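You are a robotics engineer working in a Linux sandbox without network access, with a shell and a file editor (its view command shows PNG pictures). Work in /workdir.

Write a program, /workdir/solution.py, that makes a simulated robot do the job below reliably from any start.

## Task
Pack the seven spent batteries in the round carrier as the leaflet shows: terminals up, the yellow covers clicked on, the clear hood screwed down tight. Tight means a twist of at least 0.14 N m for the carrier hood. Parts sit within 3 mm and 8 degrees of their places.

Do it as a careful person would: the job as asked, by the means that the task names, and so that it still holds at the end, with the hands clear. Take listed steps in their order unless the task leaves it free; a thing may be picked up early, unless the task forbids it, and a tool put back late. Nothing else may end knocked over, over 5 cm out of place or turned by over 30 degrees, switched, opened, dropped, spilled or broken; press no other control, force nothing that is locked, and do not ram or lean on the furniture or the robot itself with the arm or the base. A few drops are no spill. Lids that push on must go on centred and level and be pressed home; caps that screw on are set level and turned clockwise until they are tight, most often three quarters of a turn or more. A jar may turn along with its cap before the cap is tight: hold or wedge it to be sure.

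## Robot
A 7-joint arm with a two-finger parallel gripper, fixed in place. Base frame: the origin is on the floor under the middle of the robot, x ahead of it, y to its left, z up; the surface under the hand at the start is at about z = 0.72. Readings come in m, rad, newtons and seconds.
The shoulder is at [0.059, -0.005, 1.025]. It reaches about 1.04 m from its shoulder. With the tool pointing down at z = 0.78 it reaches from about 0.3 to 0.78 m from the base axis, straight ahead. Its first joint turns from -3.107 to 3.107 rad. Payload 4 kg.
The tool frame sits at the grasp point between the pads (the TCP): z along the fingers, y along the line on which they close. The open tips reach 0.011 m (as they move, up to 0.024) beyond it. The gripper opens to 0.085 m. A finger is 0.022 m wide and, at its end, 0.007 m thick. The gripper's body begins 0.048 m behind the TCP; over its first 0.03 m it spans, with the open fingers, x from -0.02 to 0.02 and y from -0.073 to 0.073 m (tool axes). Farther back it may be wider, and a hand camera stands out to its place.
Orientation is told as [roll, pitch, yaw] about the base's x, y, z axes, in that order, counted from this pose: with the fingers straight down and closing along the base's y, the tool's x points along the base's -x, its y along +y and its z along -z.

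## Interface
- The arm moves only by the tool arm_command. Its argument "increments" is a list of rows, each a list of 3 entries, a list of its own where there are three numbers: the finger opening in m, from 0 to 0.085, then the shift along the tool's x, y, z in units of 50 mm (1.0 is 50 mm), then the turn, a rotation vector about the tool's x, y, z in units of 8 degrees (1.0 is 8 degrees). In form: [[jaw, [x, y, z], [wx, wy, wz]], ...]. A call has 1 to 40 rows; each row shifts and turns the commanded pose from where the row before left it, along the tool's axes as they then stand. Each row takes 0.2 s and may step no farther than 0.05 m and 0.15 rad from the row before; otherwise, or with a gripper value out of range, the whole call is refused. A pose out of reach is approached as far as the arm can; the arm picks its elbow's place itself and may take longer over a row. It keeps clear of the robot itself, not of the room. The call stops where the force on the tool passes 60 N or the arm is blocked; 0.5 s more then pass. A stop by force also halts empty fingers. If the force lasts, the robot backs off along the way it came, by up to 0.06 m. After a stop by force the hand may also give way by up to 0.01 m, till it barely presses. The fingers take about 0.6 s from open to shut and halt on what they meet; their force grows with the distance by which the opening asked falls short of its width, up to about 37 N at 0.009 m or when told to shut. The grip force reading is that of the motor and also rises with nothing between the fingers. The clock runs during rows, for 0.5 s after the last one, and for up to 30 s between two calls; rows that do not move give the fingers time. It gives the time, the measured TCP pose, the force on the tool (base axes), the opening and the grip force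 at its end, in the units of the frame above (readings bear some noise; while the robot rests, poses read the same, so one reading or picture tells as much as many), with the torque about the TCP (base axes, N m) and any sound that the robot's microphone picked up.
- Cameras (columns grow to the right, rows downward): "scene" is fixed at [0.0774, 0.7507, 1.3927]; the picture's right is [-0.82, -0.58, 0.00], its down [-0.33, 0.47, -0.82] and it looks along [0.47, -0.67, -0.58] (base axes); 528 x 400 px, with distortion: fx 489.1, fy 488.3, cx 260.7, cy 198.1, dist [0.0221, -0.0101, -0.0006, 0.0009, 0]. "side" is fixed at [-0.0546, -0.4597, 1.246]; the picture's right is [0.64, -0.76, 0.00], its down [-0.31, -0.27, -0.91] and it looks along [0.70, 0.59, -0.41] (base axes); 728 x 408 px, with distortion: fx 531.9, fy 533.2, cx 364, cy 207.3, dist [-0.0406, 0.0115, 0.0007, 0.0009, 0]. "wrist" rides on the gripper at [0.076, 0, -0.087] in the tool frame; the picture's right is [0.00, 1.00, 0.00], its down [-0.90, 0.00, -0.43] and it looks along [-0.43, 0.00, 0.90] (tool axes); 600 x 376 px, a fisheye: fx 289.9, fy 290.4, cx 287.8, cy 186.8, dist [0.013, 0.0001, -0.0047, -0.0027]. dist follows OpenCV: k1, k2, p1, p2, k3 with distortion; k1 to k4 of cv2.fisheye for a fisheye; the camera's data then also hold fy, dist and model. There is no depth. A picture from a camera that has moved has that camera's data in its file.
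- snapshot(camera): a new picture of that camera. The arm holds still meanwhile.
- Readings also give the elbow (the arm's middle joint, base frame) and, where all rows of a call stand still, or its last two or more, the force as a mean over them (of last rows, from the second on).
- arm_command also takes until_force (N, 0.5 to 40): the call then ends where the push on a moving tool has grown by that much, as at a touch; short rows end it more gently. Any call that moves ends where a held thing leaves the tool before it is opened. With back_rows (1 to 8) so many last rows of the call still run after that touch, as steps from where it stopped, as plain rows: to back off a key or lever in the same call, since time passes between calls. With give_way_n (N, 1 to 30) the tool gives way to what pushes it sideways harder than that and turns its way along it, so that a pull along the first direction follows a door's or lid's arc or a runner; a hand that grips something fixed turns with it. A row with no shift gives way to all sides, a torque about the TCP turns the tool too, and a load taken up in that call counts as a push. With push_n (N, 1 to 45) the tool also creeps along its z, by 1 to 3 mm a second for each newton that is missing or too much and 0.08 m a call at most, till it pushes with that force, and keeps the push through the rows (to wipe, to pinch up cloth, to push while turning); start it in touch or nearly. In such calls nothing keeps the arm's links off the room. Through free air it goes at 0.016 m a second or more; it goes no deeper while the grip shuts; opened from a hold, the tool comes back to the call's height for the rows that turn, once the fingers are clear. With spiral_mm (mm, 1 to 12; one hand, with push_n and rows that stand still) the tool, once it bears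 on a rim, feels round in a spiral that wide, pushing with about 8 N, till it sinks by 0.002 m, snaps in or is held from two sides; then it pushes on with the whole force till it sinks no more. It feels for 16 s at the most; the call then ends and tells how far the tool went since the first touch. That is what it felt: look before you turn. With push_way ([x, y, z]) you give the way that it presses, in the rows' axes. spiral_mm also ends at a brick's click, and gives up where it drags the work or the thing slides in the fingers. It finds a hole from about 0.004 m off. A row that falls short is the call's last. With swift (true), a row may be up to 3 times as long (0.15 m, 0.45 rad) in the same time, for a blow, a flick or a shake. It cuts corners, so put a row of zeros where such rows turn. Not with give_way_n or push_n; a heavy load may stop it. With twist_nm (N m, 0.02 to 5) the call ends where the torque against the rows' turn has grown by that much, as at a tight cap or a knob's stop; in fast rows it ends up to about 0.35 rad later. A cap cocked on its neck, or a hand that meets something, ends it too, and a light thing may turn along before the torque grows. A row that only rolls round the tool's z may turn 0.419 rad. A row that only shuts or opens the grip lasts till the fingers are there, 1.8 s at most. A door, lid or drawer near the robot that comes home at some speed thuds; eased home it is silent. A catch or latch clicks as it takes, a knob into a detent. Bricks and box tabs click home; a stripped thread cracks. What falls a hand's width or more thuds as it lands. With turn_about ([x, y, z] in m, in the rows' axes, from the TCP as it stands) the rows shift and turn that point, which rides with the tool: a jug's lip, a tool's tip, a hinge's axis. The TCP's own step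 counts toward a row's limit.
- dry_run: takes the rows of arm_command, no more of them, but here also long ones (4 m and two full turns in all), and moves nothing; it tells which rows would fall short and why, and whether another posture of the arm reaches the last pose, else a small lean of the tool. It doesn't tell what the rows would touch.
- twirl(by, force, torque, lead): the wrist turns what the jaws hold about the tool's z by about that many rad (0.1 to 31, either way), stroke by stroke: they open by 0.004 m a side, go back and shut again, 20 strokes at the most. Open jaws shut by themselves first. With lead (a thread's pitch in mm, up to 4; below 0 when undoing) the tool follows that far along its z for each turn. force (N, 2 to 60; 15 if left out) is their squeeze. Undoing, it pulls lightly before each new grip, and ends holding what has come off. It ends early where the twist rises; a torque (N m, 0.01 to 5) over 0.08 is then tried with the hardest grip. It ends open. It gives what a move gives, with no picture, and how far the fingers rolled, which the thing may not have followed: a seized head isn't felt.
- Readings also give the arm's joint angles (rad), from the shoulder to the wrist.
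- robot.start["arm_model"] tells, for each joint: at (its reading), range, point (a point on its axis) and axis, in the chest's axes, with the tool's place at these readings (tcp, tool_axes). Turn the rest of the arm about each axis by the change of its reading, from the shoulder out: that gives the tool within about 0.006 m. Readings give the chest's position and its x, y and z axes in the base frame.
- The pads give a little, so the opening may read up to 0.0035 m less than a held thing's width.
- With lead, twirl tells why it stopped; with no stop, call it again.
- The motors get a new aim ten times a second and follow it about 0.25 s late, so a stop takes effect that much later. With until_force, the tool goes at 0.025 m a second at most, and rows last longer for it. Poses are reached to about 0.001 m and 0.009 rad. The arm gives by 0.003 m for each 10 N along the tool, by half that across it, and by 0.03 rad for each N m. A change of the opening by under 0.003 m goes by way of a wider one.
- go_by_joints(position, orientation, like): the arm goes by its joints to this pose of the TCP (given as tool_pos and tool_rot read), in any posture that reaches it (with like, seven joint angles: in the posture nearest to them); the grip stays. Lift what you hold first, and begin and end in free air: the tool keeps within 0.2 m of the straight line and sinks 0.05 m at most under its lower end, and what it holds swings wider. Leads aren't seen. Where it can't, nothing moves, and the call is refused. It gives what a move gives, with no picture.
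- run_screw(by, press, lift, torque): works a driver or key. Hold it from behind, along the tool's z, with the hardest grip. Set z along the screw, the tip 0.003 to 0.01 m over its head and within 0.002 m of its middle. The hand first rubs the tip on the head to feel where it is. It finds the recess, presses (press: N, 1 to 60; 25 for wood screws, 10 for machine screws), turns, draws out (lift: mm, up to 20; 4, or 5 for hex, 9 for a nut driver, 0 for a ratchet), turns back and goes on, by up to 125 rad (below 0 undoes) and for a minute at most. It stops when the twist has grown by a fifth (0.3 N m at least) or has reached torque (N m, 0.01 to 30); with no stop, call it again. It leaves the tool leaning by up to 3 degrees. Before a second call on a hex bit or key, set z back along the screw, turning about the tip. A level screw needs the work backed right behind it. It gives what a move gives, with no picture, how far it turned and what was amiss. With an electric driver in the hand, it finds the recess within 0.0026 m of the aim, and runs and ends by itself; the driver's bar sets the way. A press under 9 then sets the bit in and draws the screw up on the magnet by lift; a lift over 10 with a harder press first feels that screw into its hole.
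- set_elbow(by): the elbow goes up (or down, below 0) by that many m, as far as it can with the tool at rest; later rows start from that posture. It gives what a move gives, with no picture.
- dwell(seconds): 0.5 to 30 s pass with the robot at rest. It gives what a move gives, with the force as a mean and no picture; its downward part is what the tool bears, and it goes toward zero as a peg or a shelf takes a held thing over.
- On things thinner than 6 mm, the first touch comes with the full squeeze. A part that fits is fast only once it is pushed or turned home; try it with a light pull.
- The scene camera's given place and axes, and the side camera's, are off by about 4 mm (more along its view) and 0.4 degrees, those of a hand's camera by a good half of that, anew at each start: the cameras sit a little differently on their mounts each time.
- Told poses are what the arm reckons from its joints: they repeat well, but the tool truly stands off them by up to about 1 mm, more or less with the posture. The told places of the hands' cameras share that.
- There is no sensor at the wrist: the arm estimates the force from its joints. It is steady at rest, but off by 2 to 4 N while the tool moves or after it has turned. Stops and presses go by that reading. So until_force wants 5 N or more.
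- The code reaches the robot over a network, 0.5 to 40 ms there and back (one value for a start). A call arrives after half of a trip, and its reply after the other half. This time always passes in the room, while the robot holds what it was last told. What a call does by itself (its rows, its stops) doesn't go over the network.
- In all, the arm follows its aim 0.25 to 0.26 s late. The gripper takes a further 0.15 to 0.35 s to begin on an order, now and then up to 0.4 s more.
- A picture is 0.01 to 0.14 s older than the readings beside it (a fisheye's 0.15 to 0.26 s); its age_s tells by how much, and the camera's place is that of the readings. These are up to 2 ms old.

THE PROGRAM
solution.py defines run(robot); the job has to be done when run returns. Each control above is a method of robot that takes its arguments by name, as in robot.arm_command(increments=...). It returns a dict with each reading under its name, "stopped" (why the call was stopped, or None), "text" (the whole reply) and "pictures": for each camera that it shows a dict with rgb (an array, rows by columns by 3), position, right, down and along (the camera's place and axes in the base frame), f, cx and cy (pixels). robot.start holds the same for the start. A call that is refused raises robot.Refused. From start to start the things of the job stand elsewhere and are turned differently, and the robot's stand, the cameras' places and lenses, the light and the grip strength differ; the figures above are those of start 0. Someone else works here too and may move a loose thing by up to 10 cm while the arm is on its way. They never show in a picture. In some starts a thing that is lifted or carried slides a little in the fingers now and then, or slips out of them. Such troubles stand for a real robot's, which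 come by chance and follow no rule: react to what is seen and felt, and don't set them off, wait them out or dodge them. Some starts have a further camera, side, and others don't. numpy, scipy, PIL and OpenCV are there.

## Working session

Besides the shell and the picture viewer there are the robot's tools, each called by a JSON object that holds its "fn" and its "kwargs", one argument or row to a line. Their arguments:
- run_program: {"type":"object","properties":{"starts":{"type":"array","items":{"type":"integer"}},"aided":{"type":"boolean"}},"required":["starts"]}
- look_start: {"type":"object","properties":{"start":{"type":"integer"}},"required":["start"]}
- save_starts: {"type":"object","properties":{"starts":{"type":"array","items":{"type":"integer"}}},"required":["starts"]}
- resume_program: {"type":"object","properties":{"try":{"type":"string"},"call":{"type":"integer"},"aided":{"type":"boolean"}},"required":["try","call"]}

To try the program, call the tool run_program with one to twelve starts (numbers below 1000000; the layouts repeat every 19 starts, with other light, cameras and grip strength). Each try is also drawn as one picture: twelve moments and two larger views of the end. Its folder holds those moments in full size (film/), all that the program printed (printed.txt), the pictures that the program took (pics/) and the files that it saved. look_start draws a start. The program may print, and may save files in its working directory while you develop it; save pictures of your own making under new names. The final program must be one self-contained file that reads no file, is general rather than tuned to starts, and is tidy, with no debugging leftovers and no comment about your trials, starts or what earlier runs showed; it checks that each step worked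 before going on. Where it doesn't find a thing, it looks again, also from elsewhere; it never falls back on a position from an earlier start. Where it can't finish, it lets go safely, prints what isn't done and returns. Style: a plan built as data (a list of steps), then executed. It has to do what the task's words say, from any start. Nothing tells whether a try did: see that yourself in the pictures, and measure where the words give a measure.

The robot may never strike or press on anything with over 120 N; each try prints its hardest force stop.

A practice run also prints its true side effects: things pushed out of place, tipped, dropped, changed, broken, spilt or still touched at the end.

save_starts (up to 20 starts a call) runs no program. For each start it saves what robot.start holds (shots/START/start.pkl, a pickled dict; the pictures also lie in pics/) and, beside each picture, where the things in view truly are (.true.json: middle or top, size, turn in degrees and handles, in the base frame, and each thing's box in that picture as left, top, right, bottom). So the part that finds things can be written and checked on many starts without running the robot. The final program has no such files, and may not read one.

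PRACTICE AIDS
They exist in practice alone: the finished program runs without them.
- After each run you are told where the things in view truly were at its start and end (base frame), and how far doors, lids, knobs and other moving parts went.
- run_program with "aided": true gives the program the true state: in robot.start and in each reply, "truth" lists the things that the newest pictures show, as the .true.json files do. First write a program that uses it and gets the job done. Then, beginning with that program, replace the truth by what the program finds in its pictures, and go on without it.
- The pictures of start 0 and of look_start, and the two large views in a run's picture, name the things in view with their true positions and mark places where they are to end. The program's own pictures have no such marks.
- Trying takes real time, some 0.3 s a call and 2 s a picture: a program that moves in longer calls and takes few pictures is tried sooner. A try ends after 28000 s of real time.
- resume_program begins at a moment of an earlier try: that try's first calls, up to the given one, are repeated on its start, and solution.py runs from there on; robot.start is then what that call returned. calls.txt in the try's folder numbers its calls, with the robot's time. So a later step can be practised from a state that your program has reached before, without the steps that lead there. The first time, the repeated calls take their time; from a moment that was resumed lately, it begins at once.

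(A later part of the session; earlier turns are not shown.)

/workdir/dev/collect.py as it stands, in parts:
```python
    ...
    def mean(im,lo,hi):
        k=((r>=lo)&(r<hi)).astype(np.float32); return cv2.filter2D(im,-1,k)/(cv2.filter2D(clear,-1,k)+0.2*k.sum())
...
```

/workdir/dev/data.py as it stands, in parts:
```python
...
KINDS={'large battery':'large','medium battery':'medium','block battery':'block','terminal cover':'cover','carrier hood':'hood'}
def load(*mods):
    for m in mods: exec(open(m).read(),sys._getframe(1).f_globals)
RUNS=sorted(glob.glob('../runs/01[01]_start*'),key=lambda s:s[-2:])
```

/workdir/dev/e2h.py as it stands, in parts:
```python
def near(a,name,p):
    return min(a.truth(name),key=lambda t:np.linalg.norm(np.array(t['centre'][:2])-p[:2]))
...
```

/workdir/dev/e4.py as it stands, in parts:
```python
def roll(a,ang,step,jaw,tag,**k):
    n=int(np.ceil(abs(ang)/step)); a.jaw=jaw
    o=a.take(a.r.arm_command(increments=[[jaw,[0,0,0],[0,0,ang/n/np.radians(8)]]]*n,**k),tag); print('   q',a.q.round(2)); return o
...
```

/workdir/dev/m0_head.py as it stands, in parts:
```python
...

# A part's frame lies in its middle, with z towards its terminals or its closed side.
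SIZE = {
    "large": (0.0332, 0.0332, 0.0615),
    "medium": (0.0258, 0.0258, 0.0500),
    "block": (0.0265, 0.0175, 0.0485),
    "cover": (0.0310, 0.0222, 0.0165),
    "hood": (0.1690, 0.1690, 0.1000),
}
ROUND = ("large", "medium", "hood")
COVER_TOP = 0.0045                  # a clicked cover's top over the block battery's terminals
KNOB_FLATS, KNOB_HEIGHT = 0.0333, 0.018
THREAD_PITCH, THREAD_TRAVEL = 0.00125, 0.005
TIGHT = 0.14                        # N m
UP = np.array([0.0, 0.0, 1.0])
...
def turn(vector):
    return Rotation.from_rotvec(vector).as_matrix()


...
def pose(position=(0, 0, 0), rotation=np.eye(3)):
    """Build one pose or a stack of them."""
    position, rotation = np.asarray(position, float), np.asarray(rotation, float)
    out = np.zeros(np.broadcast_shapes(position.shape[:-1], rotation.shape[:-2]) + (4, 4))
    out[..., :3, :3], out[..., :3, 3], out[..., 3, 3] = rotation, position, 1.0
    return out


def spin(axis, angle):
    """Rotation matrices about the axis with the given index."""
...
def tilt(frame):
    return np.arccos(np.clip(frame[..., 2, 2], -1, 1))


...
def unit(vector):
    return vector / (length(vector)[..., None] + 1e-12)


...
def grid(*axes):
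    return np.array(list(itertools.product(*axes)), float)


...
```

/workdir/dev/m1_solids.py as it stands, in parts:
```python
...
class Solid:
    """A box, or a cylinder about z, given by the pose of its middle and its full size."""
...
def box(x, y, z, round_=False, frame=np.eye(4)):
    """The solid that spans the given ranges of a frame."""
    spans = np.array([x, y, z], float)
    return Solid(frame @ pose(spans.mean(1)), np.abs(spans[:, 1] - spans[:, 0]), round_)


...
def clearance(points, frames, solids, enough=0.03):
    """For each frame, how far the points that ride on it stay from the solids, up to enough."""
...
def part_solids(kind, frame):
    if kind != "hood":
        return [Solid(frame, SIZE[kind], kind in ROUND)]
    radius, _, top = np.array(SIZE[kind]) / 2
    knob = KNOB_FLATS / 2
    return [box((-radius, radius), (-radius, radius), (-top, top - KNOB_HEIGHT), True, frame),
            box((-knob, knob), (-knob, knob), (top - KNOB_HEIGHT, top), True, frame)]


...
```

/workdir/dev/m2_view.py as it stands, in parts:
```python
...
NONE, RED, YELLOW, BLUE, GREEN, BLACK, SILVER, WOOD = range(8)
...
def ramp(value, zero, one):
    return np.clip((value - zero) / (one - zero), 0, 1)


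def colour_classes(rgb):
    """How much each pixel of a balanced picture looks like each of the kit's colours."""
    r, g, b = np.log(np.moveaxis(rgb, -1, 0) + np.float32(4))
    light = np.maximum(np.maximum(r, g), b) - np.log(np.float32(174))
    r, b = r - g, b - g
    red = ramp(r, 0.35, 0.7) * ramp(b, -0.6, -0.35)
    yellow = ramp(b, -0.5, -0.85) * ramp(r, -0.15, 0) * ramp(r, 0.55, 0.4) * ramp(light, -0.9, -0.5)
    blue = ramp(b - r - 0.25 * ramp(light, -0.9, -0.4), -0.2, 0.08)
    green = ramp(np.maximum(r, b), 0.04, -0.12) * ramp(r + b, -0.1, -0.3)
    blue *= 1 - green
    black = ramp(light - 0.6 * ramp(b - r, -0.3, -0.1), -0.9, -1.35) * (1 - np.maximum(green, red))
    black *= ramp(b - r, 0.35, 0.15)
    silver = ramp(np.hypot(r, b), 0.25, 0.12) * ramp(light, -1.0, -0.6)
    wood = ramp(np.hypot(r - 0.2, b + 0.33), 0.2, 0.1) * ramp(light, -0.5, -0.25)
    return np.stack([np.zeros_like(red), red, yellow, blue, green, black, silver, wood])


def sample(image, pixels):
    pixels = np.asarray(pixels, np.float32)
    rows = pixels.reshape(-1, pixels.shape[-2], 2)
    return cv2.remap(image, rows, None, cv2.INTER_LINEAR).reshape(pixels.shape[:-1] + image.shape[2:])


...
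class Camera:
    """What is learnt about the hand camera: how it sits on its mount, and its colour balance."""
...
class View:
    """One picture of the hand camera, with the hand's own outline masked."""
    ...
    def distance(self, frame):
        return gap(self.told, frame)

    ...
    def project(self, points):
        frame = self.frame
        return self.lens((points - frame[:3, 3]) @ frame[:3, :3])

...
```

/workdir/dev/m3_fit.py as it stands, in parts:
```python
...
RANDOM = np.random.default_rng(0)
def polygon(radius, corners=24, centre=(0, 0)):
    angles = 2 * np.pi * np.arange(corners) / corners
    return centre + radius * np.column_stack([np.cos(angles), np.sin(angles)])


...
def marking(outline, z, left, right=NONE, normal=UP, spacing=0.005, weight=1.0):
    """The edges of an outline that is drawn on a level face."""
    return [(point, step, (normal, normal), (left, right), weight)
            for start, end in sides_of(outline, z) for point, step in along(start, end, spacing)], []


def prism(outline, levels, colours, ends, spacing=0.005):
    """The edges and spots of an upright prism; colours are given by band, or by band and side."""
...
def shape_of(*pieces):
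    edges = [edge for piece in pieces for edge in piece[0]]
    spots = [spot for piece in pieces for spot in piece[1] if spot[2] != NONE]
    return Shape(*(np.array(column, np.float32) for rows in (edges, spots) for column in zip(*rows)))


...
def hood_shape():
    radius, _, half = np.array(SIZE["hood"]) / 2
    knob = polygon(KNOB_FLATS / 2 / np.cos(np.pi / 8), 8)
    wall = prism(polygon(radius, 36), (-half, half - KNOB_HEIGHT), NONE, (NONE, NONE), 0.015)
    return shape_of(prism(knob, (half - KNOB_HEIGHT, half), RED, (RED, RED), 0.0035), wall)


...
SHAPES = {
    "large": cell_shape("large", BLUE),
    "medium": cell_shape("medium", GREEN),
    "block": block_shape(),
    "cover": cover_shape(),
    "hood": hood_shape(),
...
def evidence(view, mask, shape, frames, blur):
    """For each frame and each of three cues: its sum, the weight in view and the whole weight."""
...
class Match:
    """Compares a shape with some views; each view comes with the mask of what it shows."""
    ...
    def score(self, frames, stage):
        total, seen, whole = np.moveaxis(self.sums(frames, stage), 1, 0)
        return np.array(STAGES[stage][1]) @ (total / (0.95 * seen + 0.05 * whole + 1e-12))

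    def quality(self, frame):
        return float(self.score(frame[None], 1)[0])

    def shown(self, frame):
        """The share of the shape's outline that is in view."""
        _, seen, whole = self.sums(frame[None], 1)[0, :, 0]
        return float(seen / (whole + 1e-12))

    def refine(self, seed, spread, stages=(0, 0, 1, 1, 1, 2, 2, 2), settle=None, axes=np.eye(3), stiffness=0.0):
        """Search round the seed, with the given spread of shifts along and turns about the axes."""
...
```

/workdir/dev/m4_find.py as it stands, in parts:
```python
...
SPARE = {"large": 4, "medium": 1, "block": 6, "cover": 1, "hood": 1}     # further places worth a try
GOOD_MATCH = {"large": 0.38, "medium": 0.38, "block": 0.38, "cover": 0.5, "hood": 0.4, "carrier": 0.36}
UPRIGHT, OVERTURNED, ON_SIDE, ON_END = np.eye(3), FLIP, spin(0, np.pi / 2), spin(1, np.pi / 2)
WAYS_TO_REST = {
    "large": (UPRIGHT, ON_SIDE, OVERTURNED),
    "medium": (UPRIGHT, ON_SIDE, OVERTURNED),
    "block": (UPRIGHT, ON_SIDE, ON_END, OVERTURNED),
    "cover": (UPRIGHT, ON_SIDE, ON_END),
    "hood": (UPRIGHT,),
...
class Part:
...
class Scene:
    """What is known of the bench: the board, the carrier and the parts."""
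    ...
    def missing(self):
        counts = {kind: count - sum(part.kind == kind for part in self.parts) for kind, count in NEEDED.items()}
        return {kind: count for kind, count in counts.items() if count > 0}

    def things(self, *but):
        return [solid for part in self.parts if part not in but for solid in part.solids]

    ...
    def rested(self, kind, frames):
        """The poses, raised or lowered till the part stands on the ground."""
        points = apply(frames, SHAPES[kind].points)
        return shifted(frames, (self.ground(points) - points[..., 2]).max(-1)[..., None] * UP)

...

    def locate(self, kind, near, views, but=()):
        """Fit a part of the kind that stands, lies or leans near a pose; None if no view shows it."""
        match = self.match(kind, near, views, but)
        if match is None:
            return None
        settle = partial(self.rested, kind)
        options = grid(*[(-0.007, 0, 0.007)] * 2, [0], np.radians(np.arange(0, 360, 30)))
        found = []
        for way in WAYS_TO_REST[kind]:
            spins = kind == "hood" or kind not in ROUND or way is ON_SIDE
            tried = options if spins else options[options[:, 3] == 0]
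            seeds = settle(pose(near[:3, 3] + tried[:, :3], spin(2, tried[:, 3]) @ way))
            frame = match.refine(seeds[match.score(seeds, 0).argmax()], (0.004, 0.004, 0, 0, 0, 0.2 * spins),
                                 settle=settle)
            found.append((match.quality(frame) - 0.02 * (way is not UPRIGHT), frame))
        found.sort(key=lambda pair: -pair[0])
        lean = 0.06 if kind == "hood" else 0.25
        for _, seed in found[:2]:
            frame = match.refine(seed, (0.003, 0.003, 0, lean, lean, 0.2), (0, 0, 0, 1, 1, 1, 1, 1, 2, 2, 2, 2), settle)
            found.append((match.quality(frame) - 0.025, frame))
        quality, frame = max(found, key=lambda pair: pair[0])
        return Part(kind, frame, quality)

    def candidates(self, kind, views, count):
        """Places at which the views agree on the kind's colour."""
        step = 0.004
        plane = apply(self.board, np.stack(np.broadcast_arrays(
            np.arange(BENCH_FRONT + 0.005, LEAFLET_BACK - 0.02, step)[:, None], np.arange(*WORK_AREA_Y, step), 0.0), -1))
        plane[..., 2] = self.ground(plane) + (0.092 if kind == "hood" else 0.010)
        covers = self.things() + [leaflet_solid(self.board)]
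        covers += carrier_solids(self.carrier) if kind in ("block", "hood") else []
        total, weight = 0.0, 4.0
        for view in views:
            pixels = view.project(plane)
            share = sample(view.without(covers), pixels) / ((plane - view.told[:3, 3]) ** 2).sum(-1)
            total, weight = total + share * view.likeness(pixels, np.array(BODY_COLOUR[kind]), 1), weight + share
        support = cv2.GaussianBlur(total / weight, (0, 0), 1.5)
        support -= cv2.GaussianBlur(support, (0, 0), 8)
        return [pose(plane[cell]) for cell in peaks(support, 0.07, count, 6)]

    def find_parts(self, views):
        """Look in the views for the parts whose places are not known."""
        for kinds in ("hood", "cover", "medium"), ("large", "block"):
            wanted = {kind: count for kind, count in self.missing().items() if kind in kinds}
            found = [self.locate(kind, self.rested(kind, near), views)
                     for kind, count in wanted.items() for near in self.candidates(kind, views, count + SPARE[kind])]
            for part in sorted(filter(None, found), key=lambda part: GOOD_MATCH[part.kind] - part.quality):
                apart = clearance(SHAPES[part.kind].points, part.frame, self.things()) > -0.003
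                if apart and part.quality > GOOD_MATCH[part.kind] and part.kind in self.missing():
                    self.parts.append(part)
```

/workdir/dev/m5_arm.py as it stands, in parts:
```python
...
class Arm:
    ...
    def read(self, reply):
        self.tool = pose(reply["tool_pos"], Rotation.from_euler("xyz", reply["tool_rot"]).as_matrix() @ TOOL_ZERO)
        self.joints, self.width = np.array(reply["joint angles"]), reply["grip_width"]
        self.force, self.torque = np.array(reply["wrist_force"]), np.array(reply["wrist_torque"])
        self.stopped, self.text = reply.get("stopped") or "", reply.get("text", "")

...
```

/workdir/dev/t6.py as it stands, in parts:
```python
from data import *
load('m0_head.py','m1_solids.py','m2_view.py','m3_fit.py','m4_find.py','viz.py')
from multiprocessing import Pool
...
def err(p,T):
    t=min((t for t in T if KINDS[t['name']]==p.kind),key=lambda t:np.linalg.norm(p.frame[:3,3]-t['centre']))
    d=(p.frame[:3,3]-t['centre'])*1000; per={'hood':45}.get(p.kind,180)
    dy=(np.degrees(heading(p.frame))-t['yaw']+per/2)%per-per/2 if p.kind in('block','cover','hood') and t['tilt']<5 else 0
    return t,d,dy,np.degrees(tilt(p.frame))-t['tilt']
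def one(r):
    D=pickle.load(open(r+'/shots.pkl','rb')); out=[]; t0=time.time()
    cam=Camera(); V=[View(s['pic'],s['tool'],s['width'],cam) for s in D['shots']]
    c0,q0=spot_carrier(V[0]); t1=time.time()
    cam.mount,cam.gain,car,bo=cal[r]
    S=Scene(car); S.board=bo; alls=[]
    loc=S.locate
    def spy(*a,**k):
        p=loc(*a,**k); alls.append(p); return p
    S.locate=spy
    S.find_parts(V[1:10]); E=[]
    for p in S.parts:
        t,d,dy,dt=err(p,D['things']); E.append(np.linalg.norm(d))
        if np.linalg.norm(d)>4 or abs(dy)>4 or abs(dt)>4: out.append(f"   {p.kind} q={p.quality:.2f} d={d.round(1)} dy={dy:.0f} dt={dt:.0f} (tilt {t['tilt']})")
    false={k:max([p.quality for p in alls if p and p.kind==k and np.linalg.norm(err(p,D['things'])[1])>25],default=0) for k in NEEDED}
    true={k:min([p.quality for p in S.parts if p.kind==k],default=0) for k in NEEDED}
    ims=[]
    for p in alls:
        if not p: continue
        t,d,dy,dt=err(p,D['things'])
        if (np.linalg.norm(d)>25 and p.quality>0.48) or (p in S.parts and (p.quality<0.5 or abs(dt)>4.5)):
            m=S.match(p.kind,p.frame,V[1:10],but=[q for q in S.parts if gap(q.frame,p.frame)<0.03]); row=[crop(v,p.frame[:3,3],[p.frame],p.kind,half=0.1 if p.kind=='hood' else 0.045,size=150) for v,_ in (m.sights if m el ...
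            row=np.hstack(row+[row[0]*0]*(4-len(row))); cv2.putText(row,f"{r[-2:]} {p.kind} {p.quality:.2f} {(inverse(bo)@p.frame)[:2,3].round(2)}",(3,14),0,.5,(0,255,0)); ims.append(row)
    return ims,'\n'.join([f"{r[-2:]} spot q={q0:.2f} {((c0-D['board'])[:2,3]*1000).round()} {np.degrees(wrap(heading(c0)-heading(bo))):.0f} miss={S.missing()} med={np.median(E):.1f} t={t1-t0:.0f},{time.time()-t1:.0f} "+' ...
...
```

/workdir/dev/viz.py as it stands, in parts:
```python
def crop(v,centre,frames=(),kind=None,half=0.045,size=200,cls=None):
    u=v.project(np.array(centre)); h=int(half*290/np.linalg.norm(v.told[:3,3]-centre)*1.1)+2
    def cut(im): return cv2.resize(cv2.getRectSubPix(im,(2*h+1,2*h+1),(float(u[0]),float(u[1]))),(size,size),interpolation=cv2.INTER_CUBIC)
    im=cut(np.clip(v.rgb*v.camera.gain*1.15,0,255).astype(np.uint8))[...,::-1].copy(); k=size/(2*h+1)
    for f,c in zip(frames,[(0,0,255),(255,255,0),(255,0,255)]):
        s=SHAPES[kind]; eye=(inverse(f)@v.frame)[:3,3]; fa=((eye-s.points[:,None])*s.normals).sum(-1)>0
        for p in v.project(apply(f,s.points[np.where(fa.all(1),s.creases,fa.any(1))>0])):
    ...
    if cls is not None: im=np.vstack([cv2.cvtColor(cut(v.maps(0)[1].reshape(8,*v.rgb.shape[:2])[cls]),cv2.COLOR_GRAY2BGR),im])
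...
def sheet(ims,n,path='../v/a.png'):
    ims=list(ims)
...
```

```bash
cd /workdir/dev; python3 - <<'E'
s=open('m0_head.py').read()
s=s.replace("# A part's frame lies in its middle, with z towards its terminals or its closed side.","# A part's frame lies in its middle (the hood's: in its knob), z towards its terminals or closed side.")
s=s.replace("THREAD_PITCH,","HOOD_DROP = SIZE[\"hood\"][2] - KNOB_HEIGHT / 2   # from the knob's middle down to the hood's rim\nTHREAD_PITCH,")
open('m0_head.py','w').write(s)
s=open('m1_solids.py').read()
s=s.replace('''    radius, _, top = np.array(SIZE[kind]) / 2
    knob = KNOB_FLATS / 2
    return [box((-radius, radius), (-radius, radius), (-top, top - KNOB_HEIGHT), True, frame),
            box((-knob, knob), (-knob, knob), (top - KNOB_HEIGHT, top), True, frame)]
''','''    radius = SIZE[kind][0] / 2
    return [box((-radius, radius), (-radius, radius), (-HOOD_DROP, -KNOB_HEIGHT / 2), True, frame),
            Solid(frame, (KNOB_FLATS, KNOB_FLATS, KNOB_HEIGHT), True)]
''')
open('m1_solids.py','w').write(s)
s=open('m3_fit.py').read()
s=s.replace('''    radius, _, half = np.array(SIZE["hood"]) / 2
''','''    radius, half = SIZE["hood"][0] / 2, KNOB_HEIGHT / 2
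''').replace("(-half, half - KNOB_HEIGHT), NONE","(-HOOD_DROP, -half), NONE").replace("(half - KNOB_HEIGHT, half), RED","(-half, half), RED")
open('m3_fit.py','w').write(s)
s=open('m4_find.py').read()
i=s.index("    def locate"); j=s.index("    def candidates")
s=s[:i]+'''    def locate(self, kind, near, views, but=()):
        """Fit a part of the kind that stands, lies or leans near a pose; None if no view shows it."""
        match = self.match(kind, near, views, but)
        if match is None:
            return None
        settle, found = partial(self.rested, kind), []

        def search(seeds, spread, doubt, **options):
            seeds = settle(seeds)
            frame = match.refine(seeds[match.score(seeds, 0).argmax()], spread, settle=settle, **options)
            found.append((match.quality(frame) - doubt, frame))
            found.sort(key=lambda pair: -pair[0])

        def search_resting(way, centre, reach):
            spins = kind not in CELLS or way is ON_SIDE
            options = grid(*[(-reach, 0, reach)] * 2, [0], np.radians(np.arange(0, 360, 20)) if spins else [0])
            search(pose(centre + options[:, :3], spin(2, options[:, 3]) @ way),
                   (0.5 * reach, 0.5 * reach, 0, 0, 0, 0.15 * spins), 0.03 * (way is not UPRIGHT))

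        for way in WAYS_TO_REST[kind]:
            search_resting(way, near[:3, 3], 0.008)
        for way in WAYS_TO_REST[kind][:2]:
            search_resting(way, found[0][1][:3, 3], 0.004)
        lean = 0.07 if kind == "hood" else 0.3
        for seed in found[0][1], found[min(2, len(found) - 1)][1]:
            moves = RANDOM.normal(size=(150, 6)) * [0.002, 0.002, 0, lean, lean, 0.5 * lean]
            search(pose(seed[:3, 3] + moves[:, :3], turn(moves[:, 3:]) @ seed[:3, :3]),
                   (0.002, 0.002, 0, 0.5 * lean, 0.5 * lean, 0.12), 0.035, stages=(0, 0, 1, 1, 1, 1, 2, 2, 2, 2))
        return Part(kind, found[0][1], found[0][0])

'''+s[j:]
i=s.index("    def find_parts")
s=s[:i]+'''    def find_parts(self, views):
        """Look in the views for the parts whose places are not known."""
        for kinds in ("hood", "cover", "medium"), ("large", "block"):
            wanted = {kind: count for kind, count in self.missing().items() if kind in kinds}
            found = [self.locate(kind, self.rested(kind, near), views)
                     for kind, count in wanted.items() for near in self.candidates(kind, views, count + SPARE[kind])]
            for part in sorted(filter(None, found), key=lambda part: GOOD_MATCH[part.kind] - part.quality):
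                apart = clearance(SHAPES[part.kind].points, part.frame, self.things()) > -0.003
                match = self.match(part.kind, part.frame, views)
                if apart and match and part.kind in self.missing():
                    part.quality *= min(1.0, 0.65 + 0.15 * sum(
                        Match(part.kind, [sight]).shown(part.frame) for sight in match.sights))
                    if part.quality > GOOD_MATCH[part.kind]:
                        self.parts.append(part)
'''
s=s.replace('''GOOD_MATCH = {"large": 0.38, "medium": 0.38, "block": 0.38, "cover": 0.5, "hood": 0.4, "carrier": 0.36}''','''GOOD_MATCH = {"large": 0.41, "medium": 0.38, "block": 0.5, "cover": 0.5, "hood": 0.45, "carrier": 0.42}''')
s=s.replace('(0.092 if kind == "hood" else 0.010)','(HOOD_DROP if kind == "hood" else 0.010)')
open('m4_find.py','w').write(s)
s=open('m0_head.py').read()
s=s.replace('ROUND = ("large", "medium", "hood")','CELLS = ("large", "medium")\nROUND = CELLS + ("hood",)')
open('m0_head.py','w').write(s)
s=open('t6.py').read()
s=s.replace("d=(p.frame[:3,3]-t['centre'])*1000;","d=(p.frame[:3,3]-0.041*(p.kind=='hood')*p.frame[:3,2]-t['centre'])*1000;")
open('t6.py','w').write(s)
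E
cat > t8.py <<'E'
from data import *
load('m0_head.py','m1_solids.py','m2_view.py','m3_fit.py','m4_find.py','viz.py')
cal=pickle.load(open('cal.pkl','rb')); ims=[]
r=[r for r in RUNS if r.endswith('30')][0]; D=pickle.load(open(r+'/shots.pkl','rb')); cam=Camera(); V=[View(s['pic'],s['tool'],s['width'],cam) for s in D['shots']]
cam.mount,cam.gain,car,bo=cal[r]; c=np.array([.487,-.194,.731])
for v in V:
    if sample(v.clear,v.project(c[None]))[0]: im=crop(v,c,half=0.025,size=200); cv2.putText(im,str(unit(v.told[:3,3]-c).round(1)),(3,14),0,.5,(0,255,0)); ims.append(im)
sheet(ims,9,'../v/b.png')
E
export OMP_NUM_THREADS=1 OPENBLAS_NUM_THREADS=1; python3 t8.py; python3 t6.py 2>&1 | tail -40 | cut -c1-150
```

```text
19 spot q=0.55 [1. 5.] 0 miss={} med=1.0 t=1,22 l:0.49/0.30 m:0.53/0.00 b:0.63/0.46 c:0.62/0.00 h:0.68/0.00
   hood q=0.68 d=[ 0.6 -0.4 -0. ] dy=-6 dt=0 (tilt 0)
20 spot q=0.57 [-0.  5.] -1 miss={} med=1.2 t=1,22 l:0.69/0.34 m:0.63/0.00 b:0.56/0.52 c:0.76/0.00 h:0.65/0.00
21 spot q=0.53 [11. -5.] -102 miss={} med=2.8 t=1,22 l:0.55/0.30 m:0.59/0.00 b:0.58/0.41 c:0.61/0.00 h:0.60/0.42
25 spot q=0.62 [ 2. -1.] 0 miss={} med=1.6 t=1,22 l:0.54/0.35 m:0.66/0.00 b:0.52/0.54 c:0.76/0.00 h:0.62/0.31
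27 spot q=0.70 [-2. -2.] 0 miss={} med=0.9 t=1,21 l:0.53/0.31 m:0.70/0.00 b:0.62/0.53 c:0.77/0.00 h:0.65/0.00
28 spot q=0.53 [2. 4.] -1 miss={} med=0.8 t=1,22 l:0.53/0.34 m:0.63/0.00 b:0.67/0.51 c:0.78/0.00 h:0.67/0.00
29 spot q=0.56 [ 4. -2.] -102 miss={} med=1.5 t=1,21 l:0.55/0.26 m:0.58/0.00 b:0.62/0.36 c:0.74/0.00 h:0.60/0.20
30 spot q=0.67 [ 0. -0.] -0 miss={} med=1.5 t=1,21 l:0.50/0.31 m:0.65/0.00 b:0.62/0.44 c:0.65/0.00 h:0.55/0.00
31 spot q=0.65 [-2. -4.] 0 miss={'block': 1} med=1.2 t=1,21 l:0.67/0.29 m:0.62/0.00 b:0.66/0.66 c:0.65/0.00 h:0.64/0.22
   hood q=0.64 d=[-2.1  1.6  2. ] dy=0 dt=-5 (tilt 5)
33 spot q=0.54 [1. 1.] 0 miss={} med=0.7 t=1,22 l:0.47/0.31 m:0.45/0.00 b:0.56/0.38 c:0.67/0.00 h:0.58/0.26
34 spot q=0.60 [ 2. -1.] -0 miss={} med=0.8 t=1,24 l:0.53/0.35 m:0.73/0.00 b:0.68/0.38 c:0.75/0.00 h:0.64/0.00
35 spot q=0.58 [0. 2.] -0 miss={} med=1.5 t=1,23 l:0.70/0.29 m:0.72/0.00 b:0.64/0.61 c:0.69/0.00 h:0.70/0.00
   hood q=0.70 d=[ 0.3  2.3 -0. ] dy=-5 dt=0 (tilt 0)
   cover q=0.69 d=[-0.6  0.4  5.6] dy=0 dt=42 (tilt 0)
36 spot q=0.55 [ 4. -2.] -103 miss={} med=1.0 t=1,20 l:0.67/0.26 m:0.47/0.00 b:0.53/0.46 c:0.79/0.00 h:0.51/0.00
37 spot q=0.48 [3. 7.] 1 miss={} med=0.8 t=1,22 l:0.53/0.30 m:0.55/0.00 b:0.57/0.48 c:0.71/0.00 h:0.65/0.00
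```

View /workdir/v/b.png

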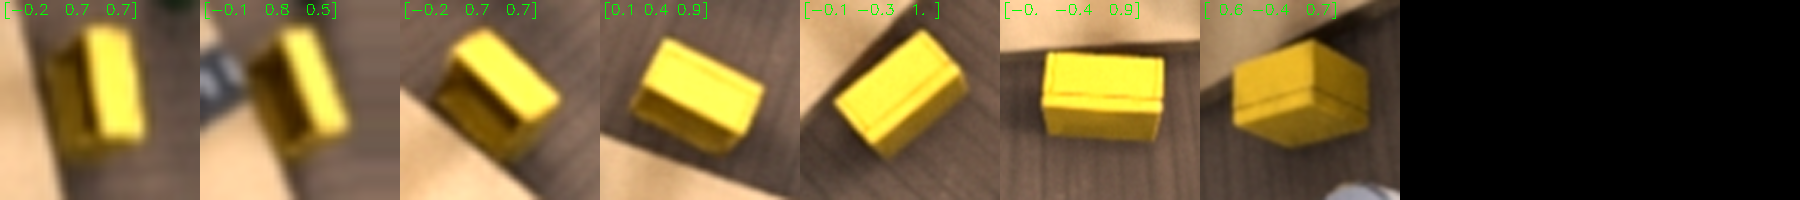

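```bash
cd /workdir/dev; cat > t7.py <<'E'
from data import *
load('m0_head.py','m1_solids.py','m2_view.py','m3_fit.py','m4_find.py','viz.py')
cal=pickle.load(open('cal.pkl','rb')); ims=[]
for n,kind,xy in [('31','block',(.807,-.181)),('31','block',(.602,0)),('31','block',(.694,-.127)),('35','cover',(.538,-.249)),('31','hood',(.623,.4))]:
    r=[r for r in RUNS if r.endswith(n)][0]; D=pickle.load(open(r+'/shots.pkl','rb')); cam=Camera(); V=[View(s['pic'],s['tool'],s['width'],cam) for s in D['shots']][1:10]
    cam.mount,cam.gain,car,bo=cal[r]; S=Scene(car); S.board=bo
    t=min(D['things'],key=lambda t:np.hypot(*(np.array(t['centre'][:2])-xy))); f=pose(t['centre']+0.041*UP*(kind=='hood'),spin(2,np.radians(t['yaw'])))
    p=S.locate(kind,f,V); m=S.match(kind,f,V); c=S.candidates(kind,V,9)
    print(n,kind,round(p.quality,2),round(m.quality(f),2),round(tilt(p.frame)*57),[int(np.linalg.norm((x-f)[:2,3])*1000) for x in c],[round(Match(kind,[s]).shown(f),2) for s in m.sights])
    if kind!='block': ims+=[crop(v,f[:3,3]-0.04*UP*(kind=='hood'),[p.frame],kind,half=0.11 if kind=='hood' else 0.03,size=300) for v,_ in (m.sights*3)[:3]]
sheet(ims,6)
E
python3 t7.py
```

```text
31 block 0.75 0.66 0 [3, 115, 121, 123, 677, 597, 192, 205, 661] [1.0, 1.0, 1.0, 1.0]
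31 block 0.67 0.56 0 [267, 230, 254, 154, 516, 371, 461, 254, 550] [1.0, 1.0, 1.0, 1.0]
31 block 0.65 0.62 0 [121, 87, 111, 2, 622, 509, 317, 152, 629] [1.0, 1.0, 1.0, 1.0]
35 cover 0.69 0.61 41 [120, 261, 2, 285, 21, 127] [1.0, 1.0, 1.0, 1.0]
31 hood 0.69 0.5 0 [1, 267, 291, 314, 338, 24, 336, 138, 144] [0.87, 0.42, 0.61]
```

View /workdir/v/a.png

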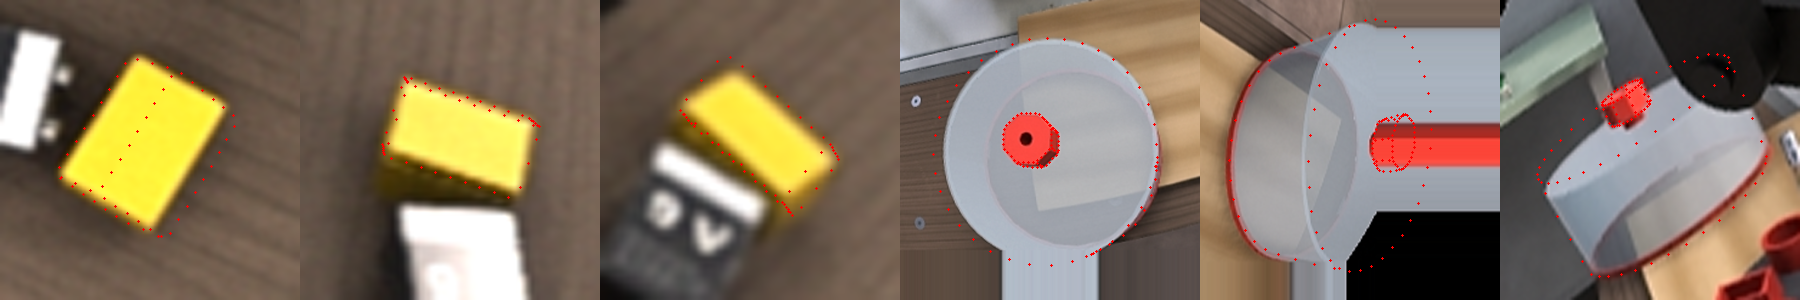

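```bash
cd /workdir/dev; python3 - <<'E'
s=open('m2_view.py').read()
s=s.replace("ramp(light, -0.9, -0.5)\n    blue","ramp(light, -1.7, -1.3)\n    blue")
s=s.replace("ramp(light - 0.6 * ramp(b - r, -0.3, -0.1), -0.9, -1.35) * (1 - np.maximum(green, red))","ramp(light - 0.45 * ramp(b - r, -0.3, -0.1), -0.4, -1.4) * (1 - np.maximum(green, red)) * (1 - yellow)")
open('m2_view.py','w').write(s)
s=open('m4_find.py').read()
s=s.replace('''        support -= cv2.GaussianBlur(support, (0, 0), 8)
''','''        sides = [np.minimum(np.roll(support, shift, (0, 1)), np.roll(support, np.negative(shift), (0, 1)))
                 for shift in ((10, 0), (7, 7), (0, 10), (-7, 7))]
        support -= np.max(sides, 0)
''')
open('m4_find.py','w').write(s)
E
cat > t9.py <<'E'
from data import *
load('m0_head.py','m1_solids.py','m2_view.py','m3_fit.py','m4_find.py','viz.py')
cal=pickle.load(open('cal.pkl','rb')); res={}
def scan(name,v,f,mk,vals):
    sc=[]
    for x in vals:
        SHAPES['x']=mk(x); s=evidence(v,v.clear,SHAPES['x'],f[None],0)[0,:,0]; sc.append(s[0]/(s[1]+1e-9))
    res.setdefault(name,[vals,[]])[1].append(sc)
sp=([],[(np.zeros(3),UP*1e-9,1)])
for r in RUNS:
    D=pickle.load(open(r+'/shots.pkl','rb')); cam=Camera(); V=[View(s['pic'],s['tool'],s['width'],cam) for s in D['shots']][1:]
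    cam.mount,cam.gain,car,bo=cal[r]
    for t in D['things']:
        k=KINDS[t['name']]
        if k!='hood' or t['tilt']>1: continue
        f=pose(t['centre']+0.041*UP+(car-D['board'])[:3,3],spin(2,np.radians(t['yaw'])))
        for v in V:
            if v.distance(f)>0.33 or Match(k,[(v,v.clear)]).shown(f)<0.8: continue
            SHAPES['k']=shape_of(prism(polygon(.018,8),(-.009,.009),RED,(RED,RED),0.0035))
            g=Match('k',[(v,v.clear)]).refine(f,(.001,.001,0,0,0,0),(1,2,2,2,2))
            for rad in (0.080,0.082,0.0835,0.085): scan(f'top r{rad}',v,g,lambda z:shape_of(marking(polygon(rad,72),z,NONE),sp),np.arange(-0.024,-0.003,0.002))
            for rad in (0.0825,0.0845): scan(f'bot r{rad}',v,g,lambda z:shape_of(marking(polygon(rad,72),z,NONE),sp),np.arange(-0.097,-0.078,0.002))
for k,(v,s) in res.items(): print(k,len(s),' '.join(f'{a*1000:.0f}:{b:.2f}' for a,b in zip(v,np.mean(s,0))))
E
python3 t9.py
```

```text
top r0.08 11 -24:0.05 -22:0.05 -20:0.07 -18:0.07 -16:0.09 -14:0.16 -12:0.21 -10:0.21 -8:0.17 -6:0.14 -4:0.11
top r0.082 11 -24:0.09 -22:0.09 -20:0.07 -18:0.14 -16:0.24 -14:0.29 -12:0.27 -10:0.21 -8:0.16 -6:0.14 -4:0.12
top r0.0835 11 -24:0.18 -22:0.17 -20:0.24 -18:0.32 -16:0.35 -14:0.35 -12:0.26 -10:0.20 -8:0.17 -6:0.15 -4:0.13
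top r0.085 11 -24:0.25 -22:0.35 -20:0.45 -18:0.49 -16:0.45 -14:0.33 -12:0.23 -10:0.19 -8:0.16 -6:0.15 -4:0.13
bot r0.0825 11 -97:0.18 -95:0.18 -93:0.19 -91:0.20 -89:0.20 -87:0.18 -85:0.16 -83:0.15 -81:0.14 -79:0.13
bot r0.0845 11 -97:0.21 -95:0.21 -93:0.22 -91:0.21 -89:0.20 -87:0.20 -85:0.20 -83:0.19 -81:0.18 -79:0.16
```

```bash
cd /workdir/dev; python3 - <<'E'
s=open('m0_head.py').read()
s=s.replace("THREAD_PITCH,","HOOD_WALL = 0.073\nTHREAD_PITCH,")
open('m0_head.py','w').write(s)
s=open('m3_fit.py').read()
s=s.replace("(-HOOD_DROP, -half), NONE","(-HOOD_DROP, HOOD_WALL - HOOD_DROP), NONE")
open('m3_fit.py','w').write(s)
E
cat e4.py | cut -c1-200; grep -v "^truly" ../runs/009_start0/printed.txt | cut -c1-210 | tail -22; export OMP_NUM_THREADS=1 OPENBLAS_NUM_THREADS=1; python3 t6.py 19 28 31 34 35 25 2>&1 | tail -40 | cut -c1-150
```

```text
def roll(a,ang,step,jaw,tag,**k):
    n=int(np.ceil(abs(ang)/step)); a.jaw=jaw
    o=a.take(a.r.arm_command(increments=[[jaw,[0,0,0],[0,0,ang/n/np.radians(8)]]]*n,**k),tag); print('   q',a.q.round(2)); return o
def run(robot):
    a=A(robot); a.jaw=0.055; name='carrier hood'; p=np.array([0.635,0.18,0.85]); t0=time.time()
    try:
        h=np.radians(15+22.5+135-45); a.joints(p,down(h)); a.go(p,down(h)); print(a.q)
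        for k in range(3):
            a.grip(0.0)
            o=roll(a,np.radians(270),0.4,0.0,'turn',push_n=5,twist_nm=0.2); tell(a,name,p); print(time.time()-t0)
            if o['stopped']: break
            a.grip(0.05); roll(a,-np.radians(270),0.4,0.05,'back')
        a.snap(); tell(a,name,p)
        for k in range(12):
            roll(a,0.05,0.025,0.0,'more',push_n=10)
            if k%3==2: a.snap(); tell(a,name,p)
    finally: a.save()
    [0.636, 0.18, 0.789] -166.0 0 [0.739, 0.839] [([0.636, 0.18, 0.779], -91.0)]
more t=331.1 p=[0.6356, 0.1799, 0.8401] r=[0.004, -0.005, -1.105] F=[-2.9, -2.3, 9.9] T=[-0.16, 0.23, 0.78] w=0.0347 ff=36.4
   q [-0.09  1.08 -0.97  1.15  0.86  1.3   1.23]
more t=332.0 p=[0.6357, 0.1797, 0.8397] r=[0.003, -0.002, -1.166] F=[-1.6, -1.1, 9.3] T=[-0.32, 0.42, 0.73] w=0.0353 ff=36.8
   q [-0.09  1.08 -0.96  1.15  0.85  1.3   1.18]
more t=332.9 p=[0.6357, 0.1796, 0.8393] r=[0.003, -0.007, -1.215] F=[-2.6, -2.1, 10.1] T=[-0.05, 0.21, 0.77] w=0.0357 ff=36.7
   q [-0.08  1.07 -0.94  1.15  0.84  1.29  1.13]
    [0.636, 0.18, 0.789] -166.0 0 [0.739, 0.839] [([0.636, 0.18, 0.779], -91.0)]
more t=333.9 p=[0.6356, 0.18, 0.839] r=[0.005, -0.002, -1.265] F=[-2.7, -1.9, 10.1] T=[-0.07, 0.22, 0.55] w=0.0357 ff=37.0
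   q [-0.08  1.07 -0.94  1.15  0.83  1.28  1.08]
more t=334.8 p=[0.6356, 0.18, 0.8387] r=[0.005, -0.003, -1.318] F=[-1.1, -2.2, 9.8] T=[-0.08, 0.32, 0.47] w=0.036 ff=36.4
   q [-0.08  1.06 -0.92  1.15  0.82  1.28  1.04]
more t=335.7 p=[0.6358, 0.1798, 0.8386] r=[0.003, 0.0, -1.37] F=[-0.8, -1.7, 7.9] T=[-0.15, 0.22, 0.53] w=0.0357 ff=36.7
   q [-0.08  1.06 -0.92  1.15  0.81  1.27  0.99]
    [0.636, 0.18, 0.789] -166.0 0 [0.739, 0.839] [([0.636, 0.18, 0.779], -91.0)]
more t=336.6 p=[0.6358, 0.1799, 0.8382] r=[0.004, 0.002, -1.422] F=[-0.8, -1.9, 9.3] T=[-0.06, 0.23, 0.43] w=0.0357 ff=37.2
   q [-0.08  1.06 -0.9   1.15  0.8   1.27  0.94]
more t=337.5 p=[0.6358, 0.1797, 0.8379] r=[0.005, -0.003, -1.476] F=[-0.8, -2.4, 8.7] T=[-0.02, 0.23, 0.44] w=0.0357 ff=36.9
   q [-0.07  1.05 -0.89  1.16  0.79  1.26  0.89]
more t=338.4 p=[0.6359, 0.1797, 0.8376] r=[0.005, 0.0, -1.527] F=[-1.5, -2.5, 10.6] T=[-0.03, 0.44, 0.35] w=0.0353 ff=37.2
   q [-0.07  1.05 -0.88  1.16  0.78  1.26  0.85]
    [0.636, 0.18, 0.789] -166.0 0 [0.739, 0.839] [([0.636, 0.18, 0.779], -91.0)]
19 spot q=0.55 [-1.  1.] 0 miss={} med=1.0 t=1,21 l:0.49/0.30 m:0.53/0.00 b:0.68/0.43 c:0.61/0.00 h:0.78/0.00
25 spot q=0.62 [ 1. -1.] 0 miss={} med=1.6 t=1,21 l:0.54/0.35 m:0.66/0.00 b:0.60/0.53 c:0.78/0.00 h:0.73/0.30
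28 spot q=0.52 [1. 2.] -1 miss={} med=0.9 t=1,22 l:0.53/0.34 m:0.63/0.00 b:0.71/0.37 c:0.78/0.00 h:0.75/0.00
31 spot q=0.65 [-2. -4.] 0 miss={} med=1.0 t=1,20 l:0.66/0.30 m:0.51/0.00 b:0.68/0.53 c:0.68/0.00 h:0.71/0.22
34 spot q=0.60 [ 2. -2.] -0 miss={} med=1.1 t=1,22 l:0.53/0.35 m:0.59/0.00 b:0.56/0.39 c:0.78/0.00 h:0.73/0.00
35 spot q=0.57 [-0.  1.] -0 miss={} med=1.2 t=1,23 l:0.70/0.33 m:0.59/0.00 b:0.65/0.60 c:0.71/0.00 h:0.75/0.00
   hood q=0.75 d=[ 0.2  2.1 -0. ] dy=-5 dt=0 (tilt 0)
```

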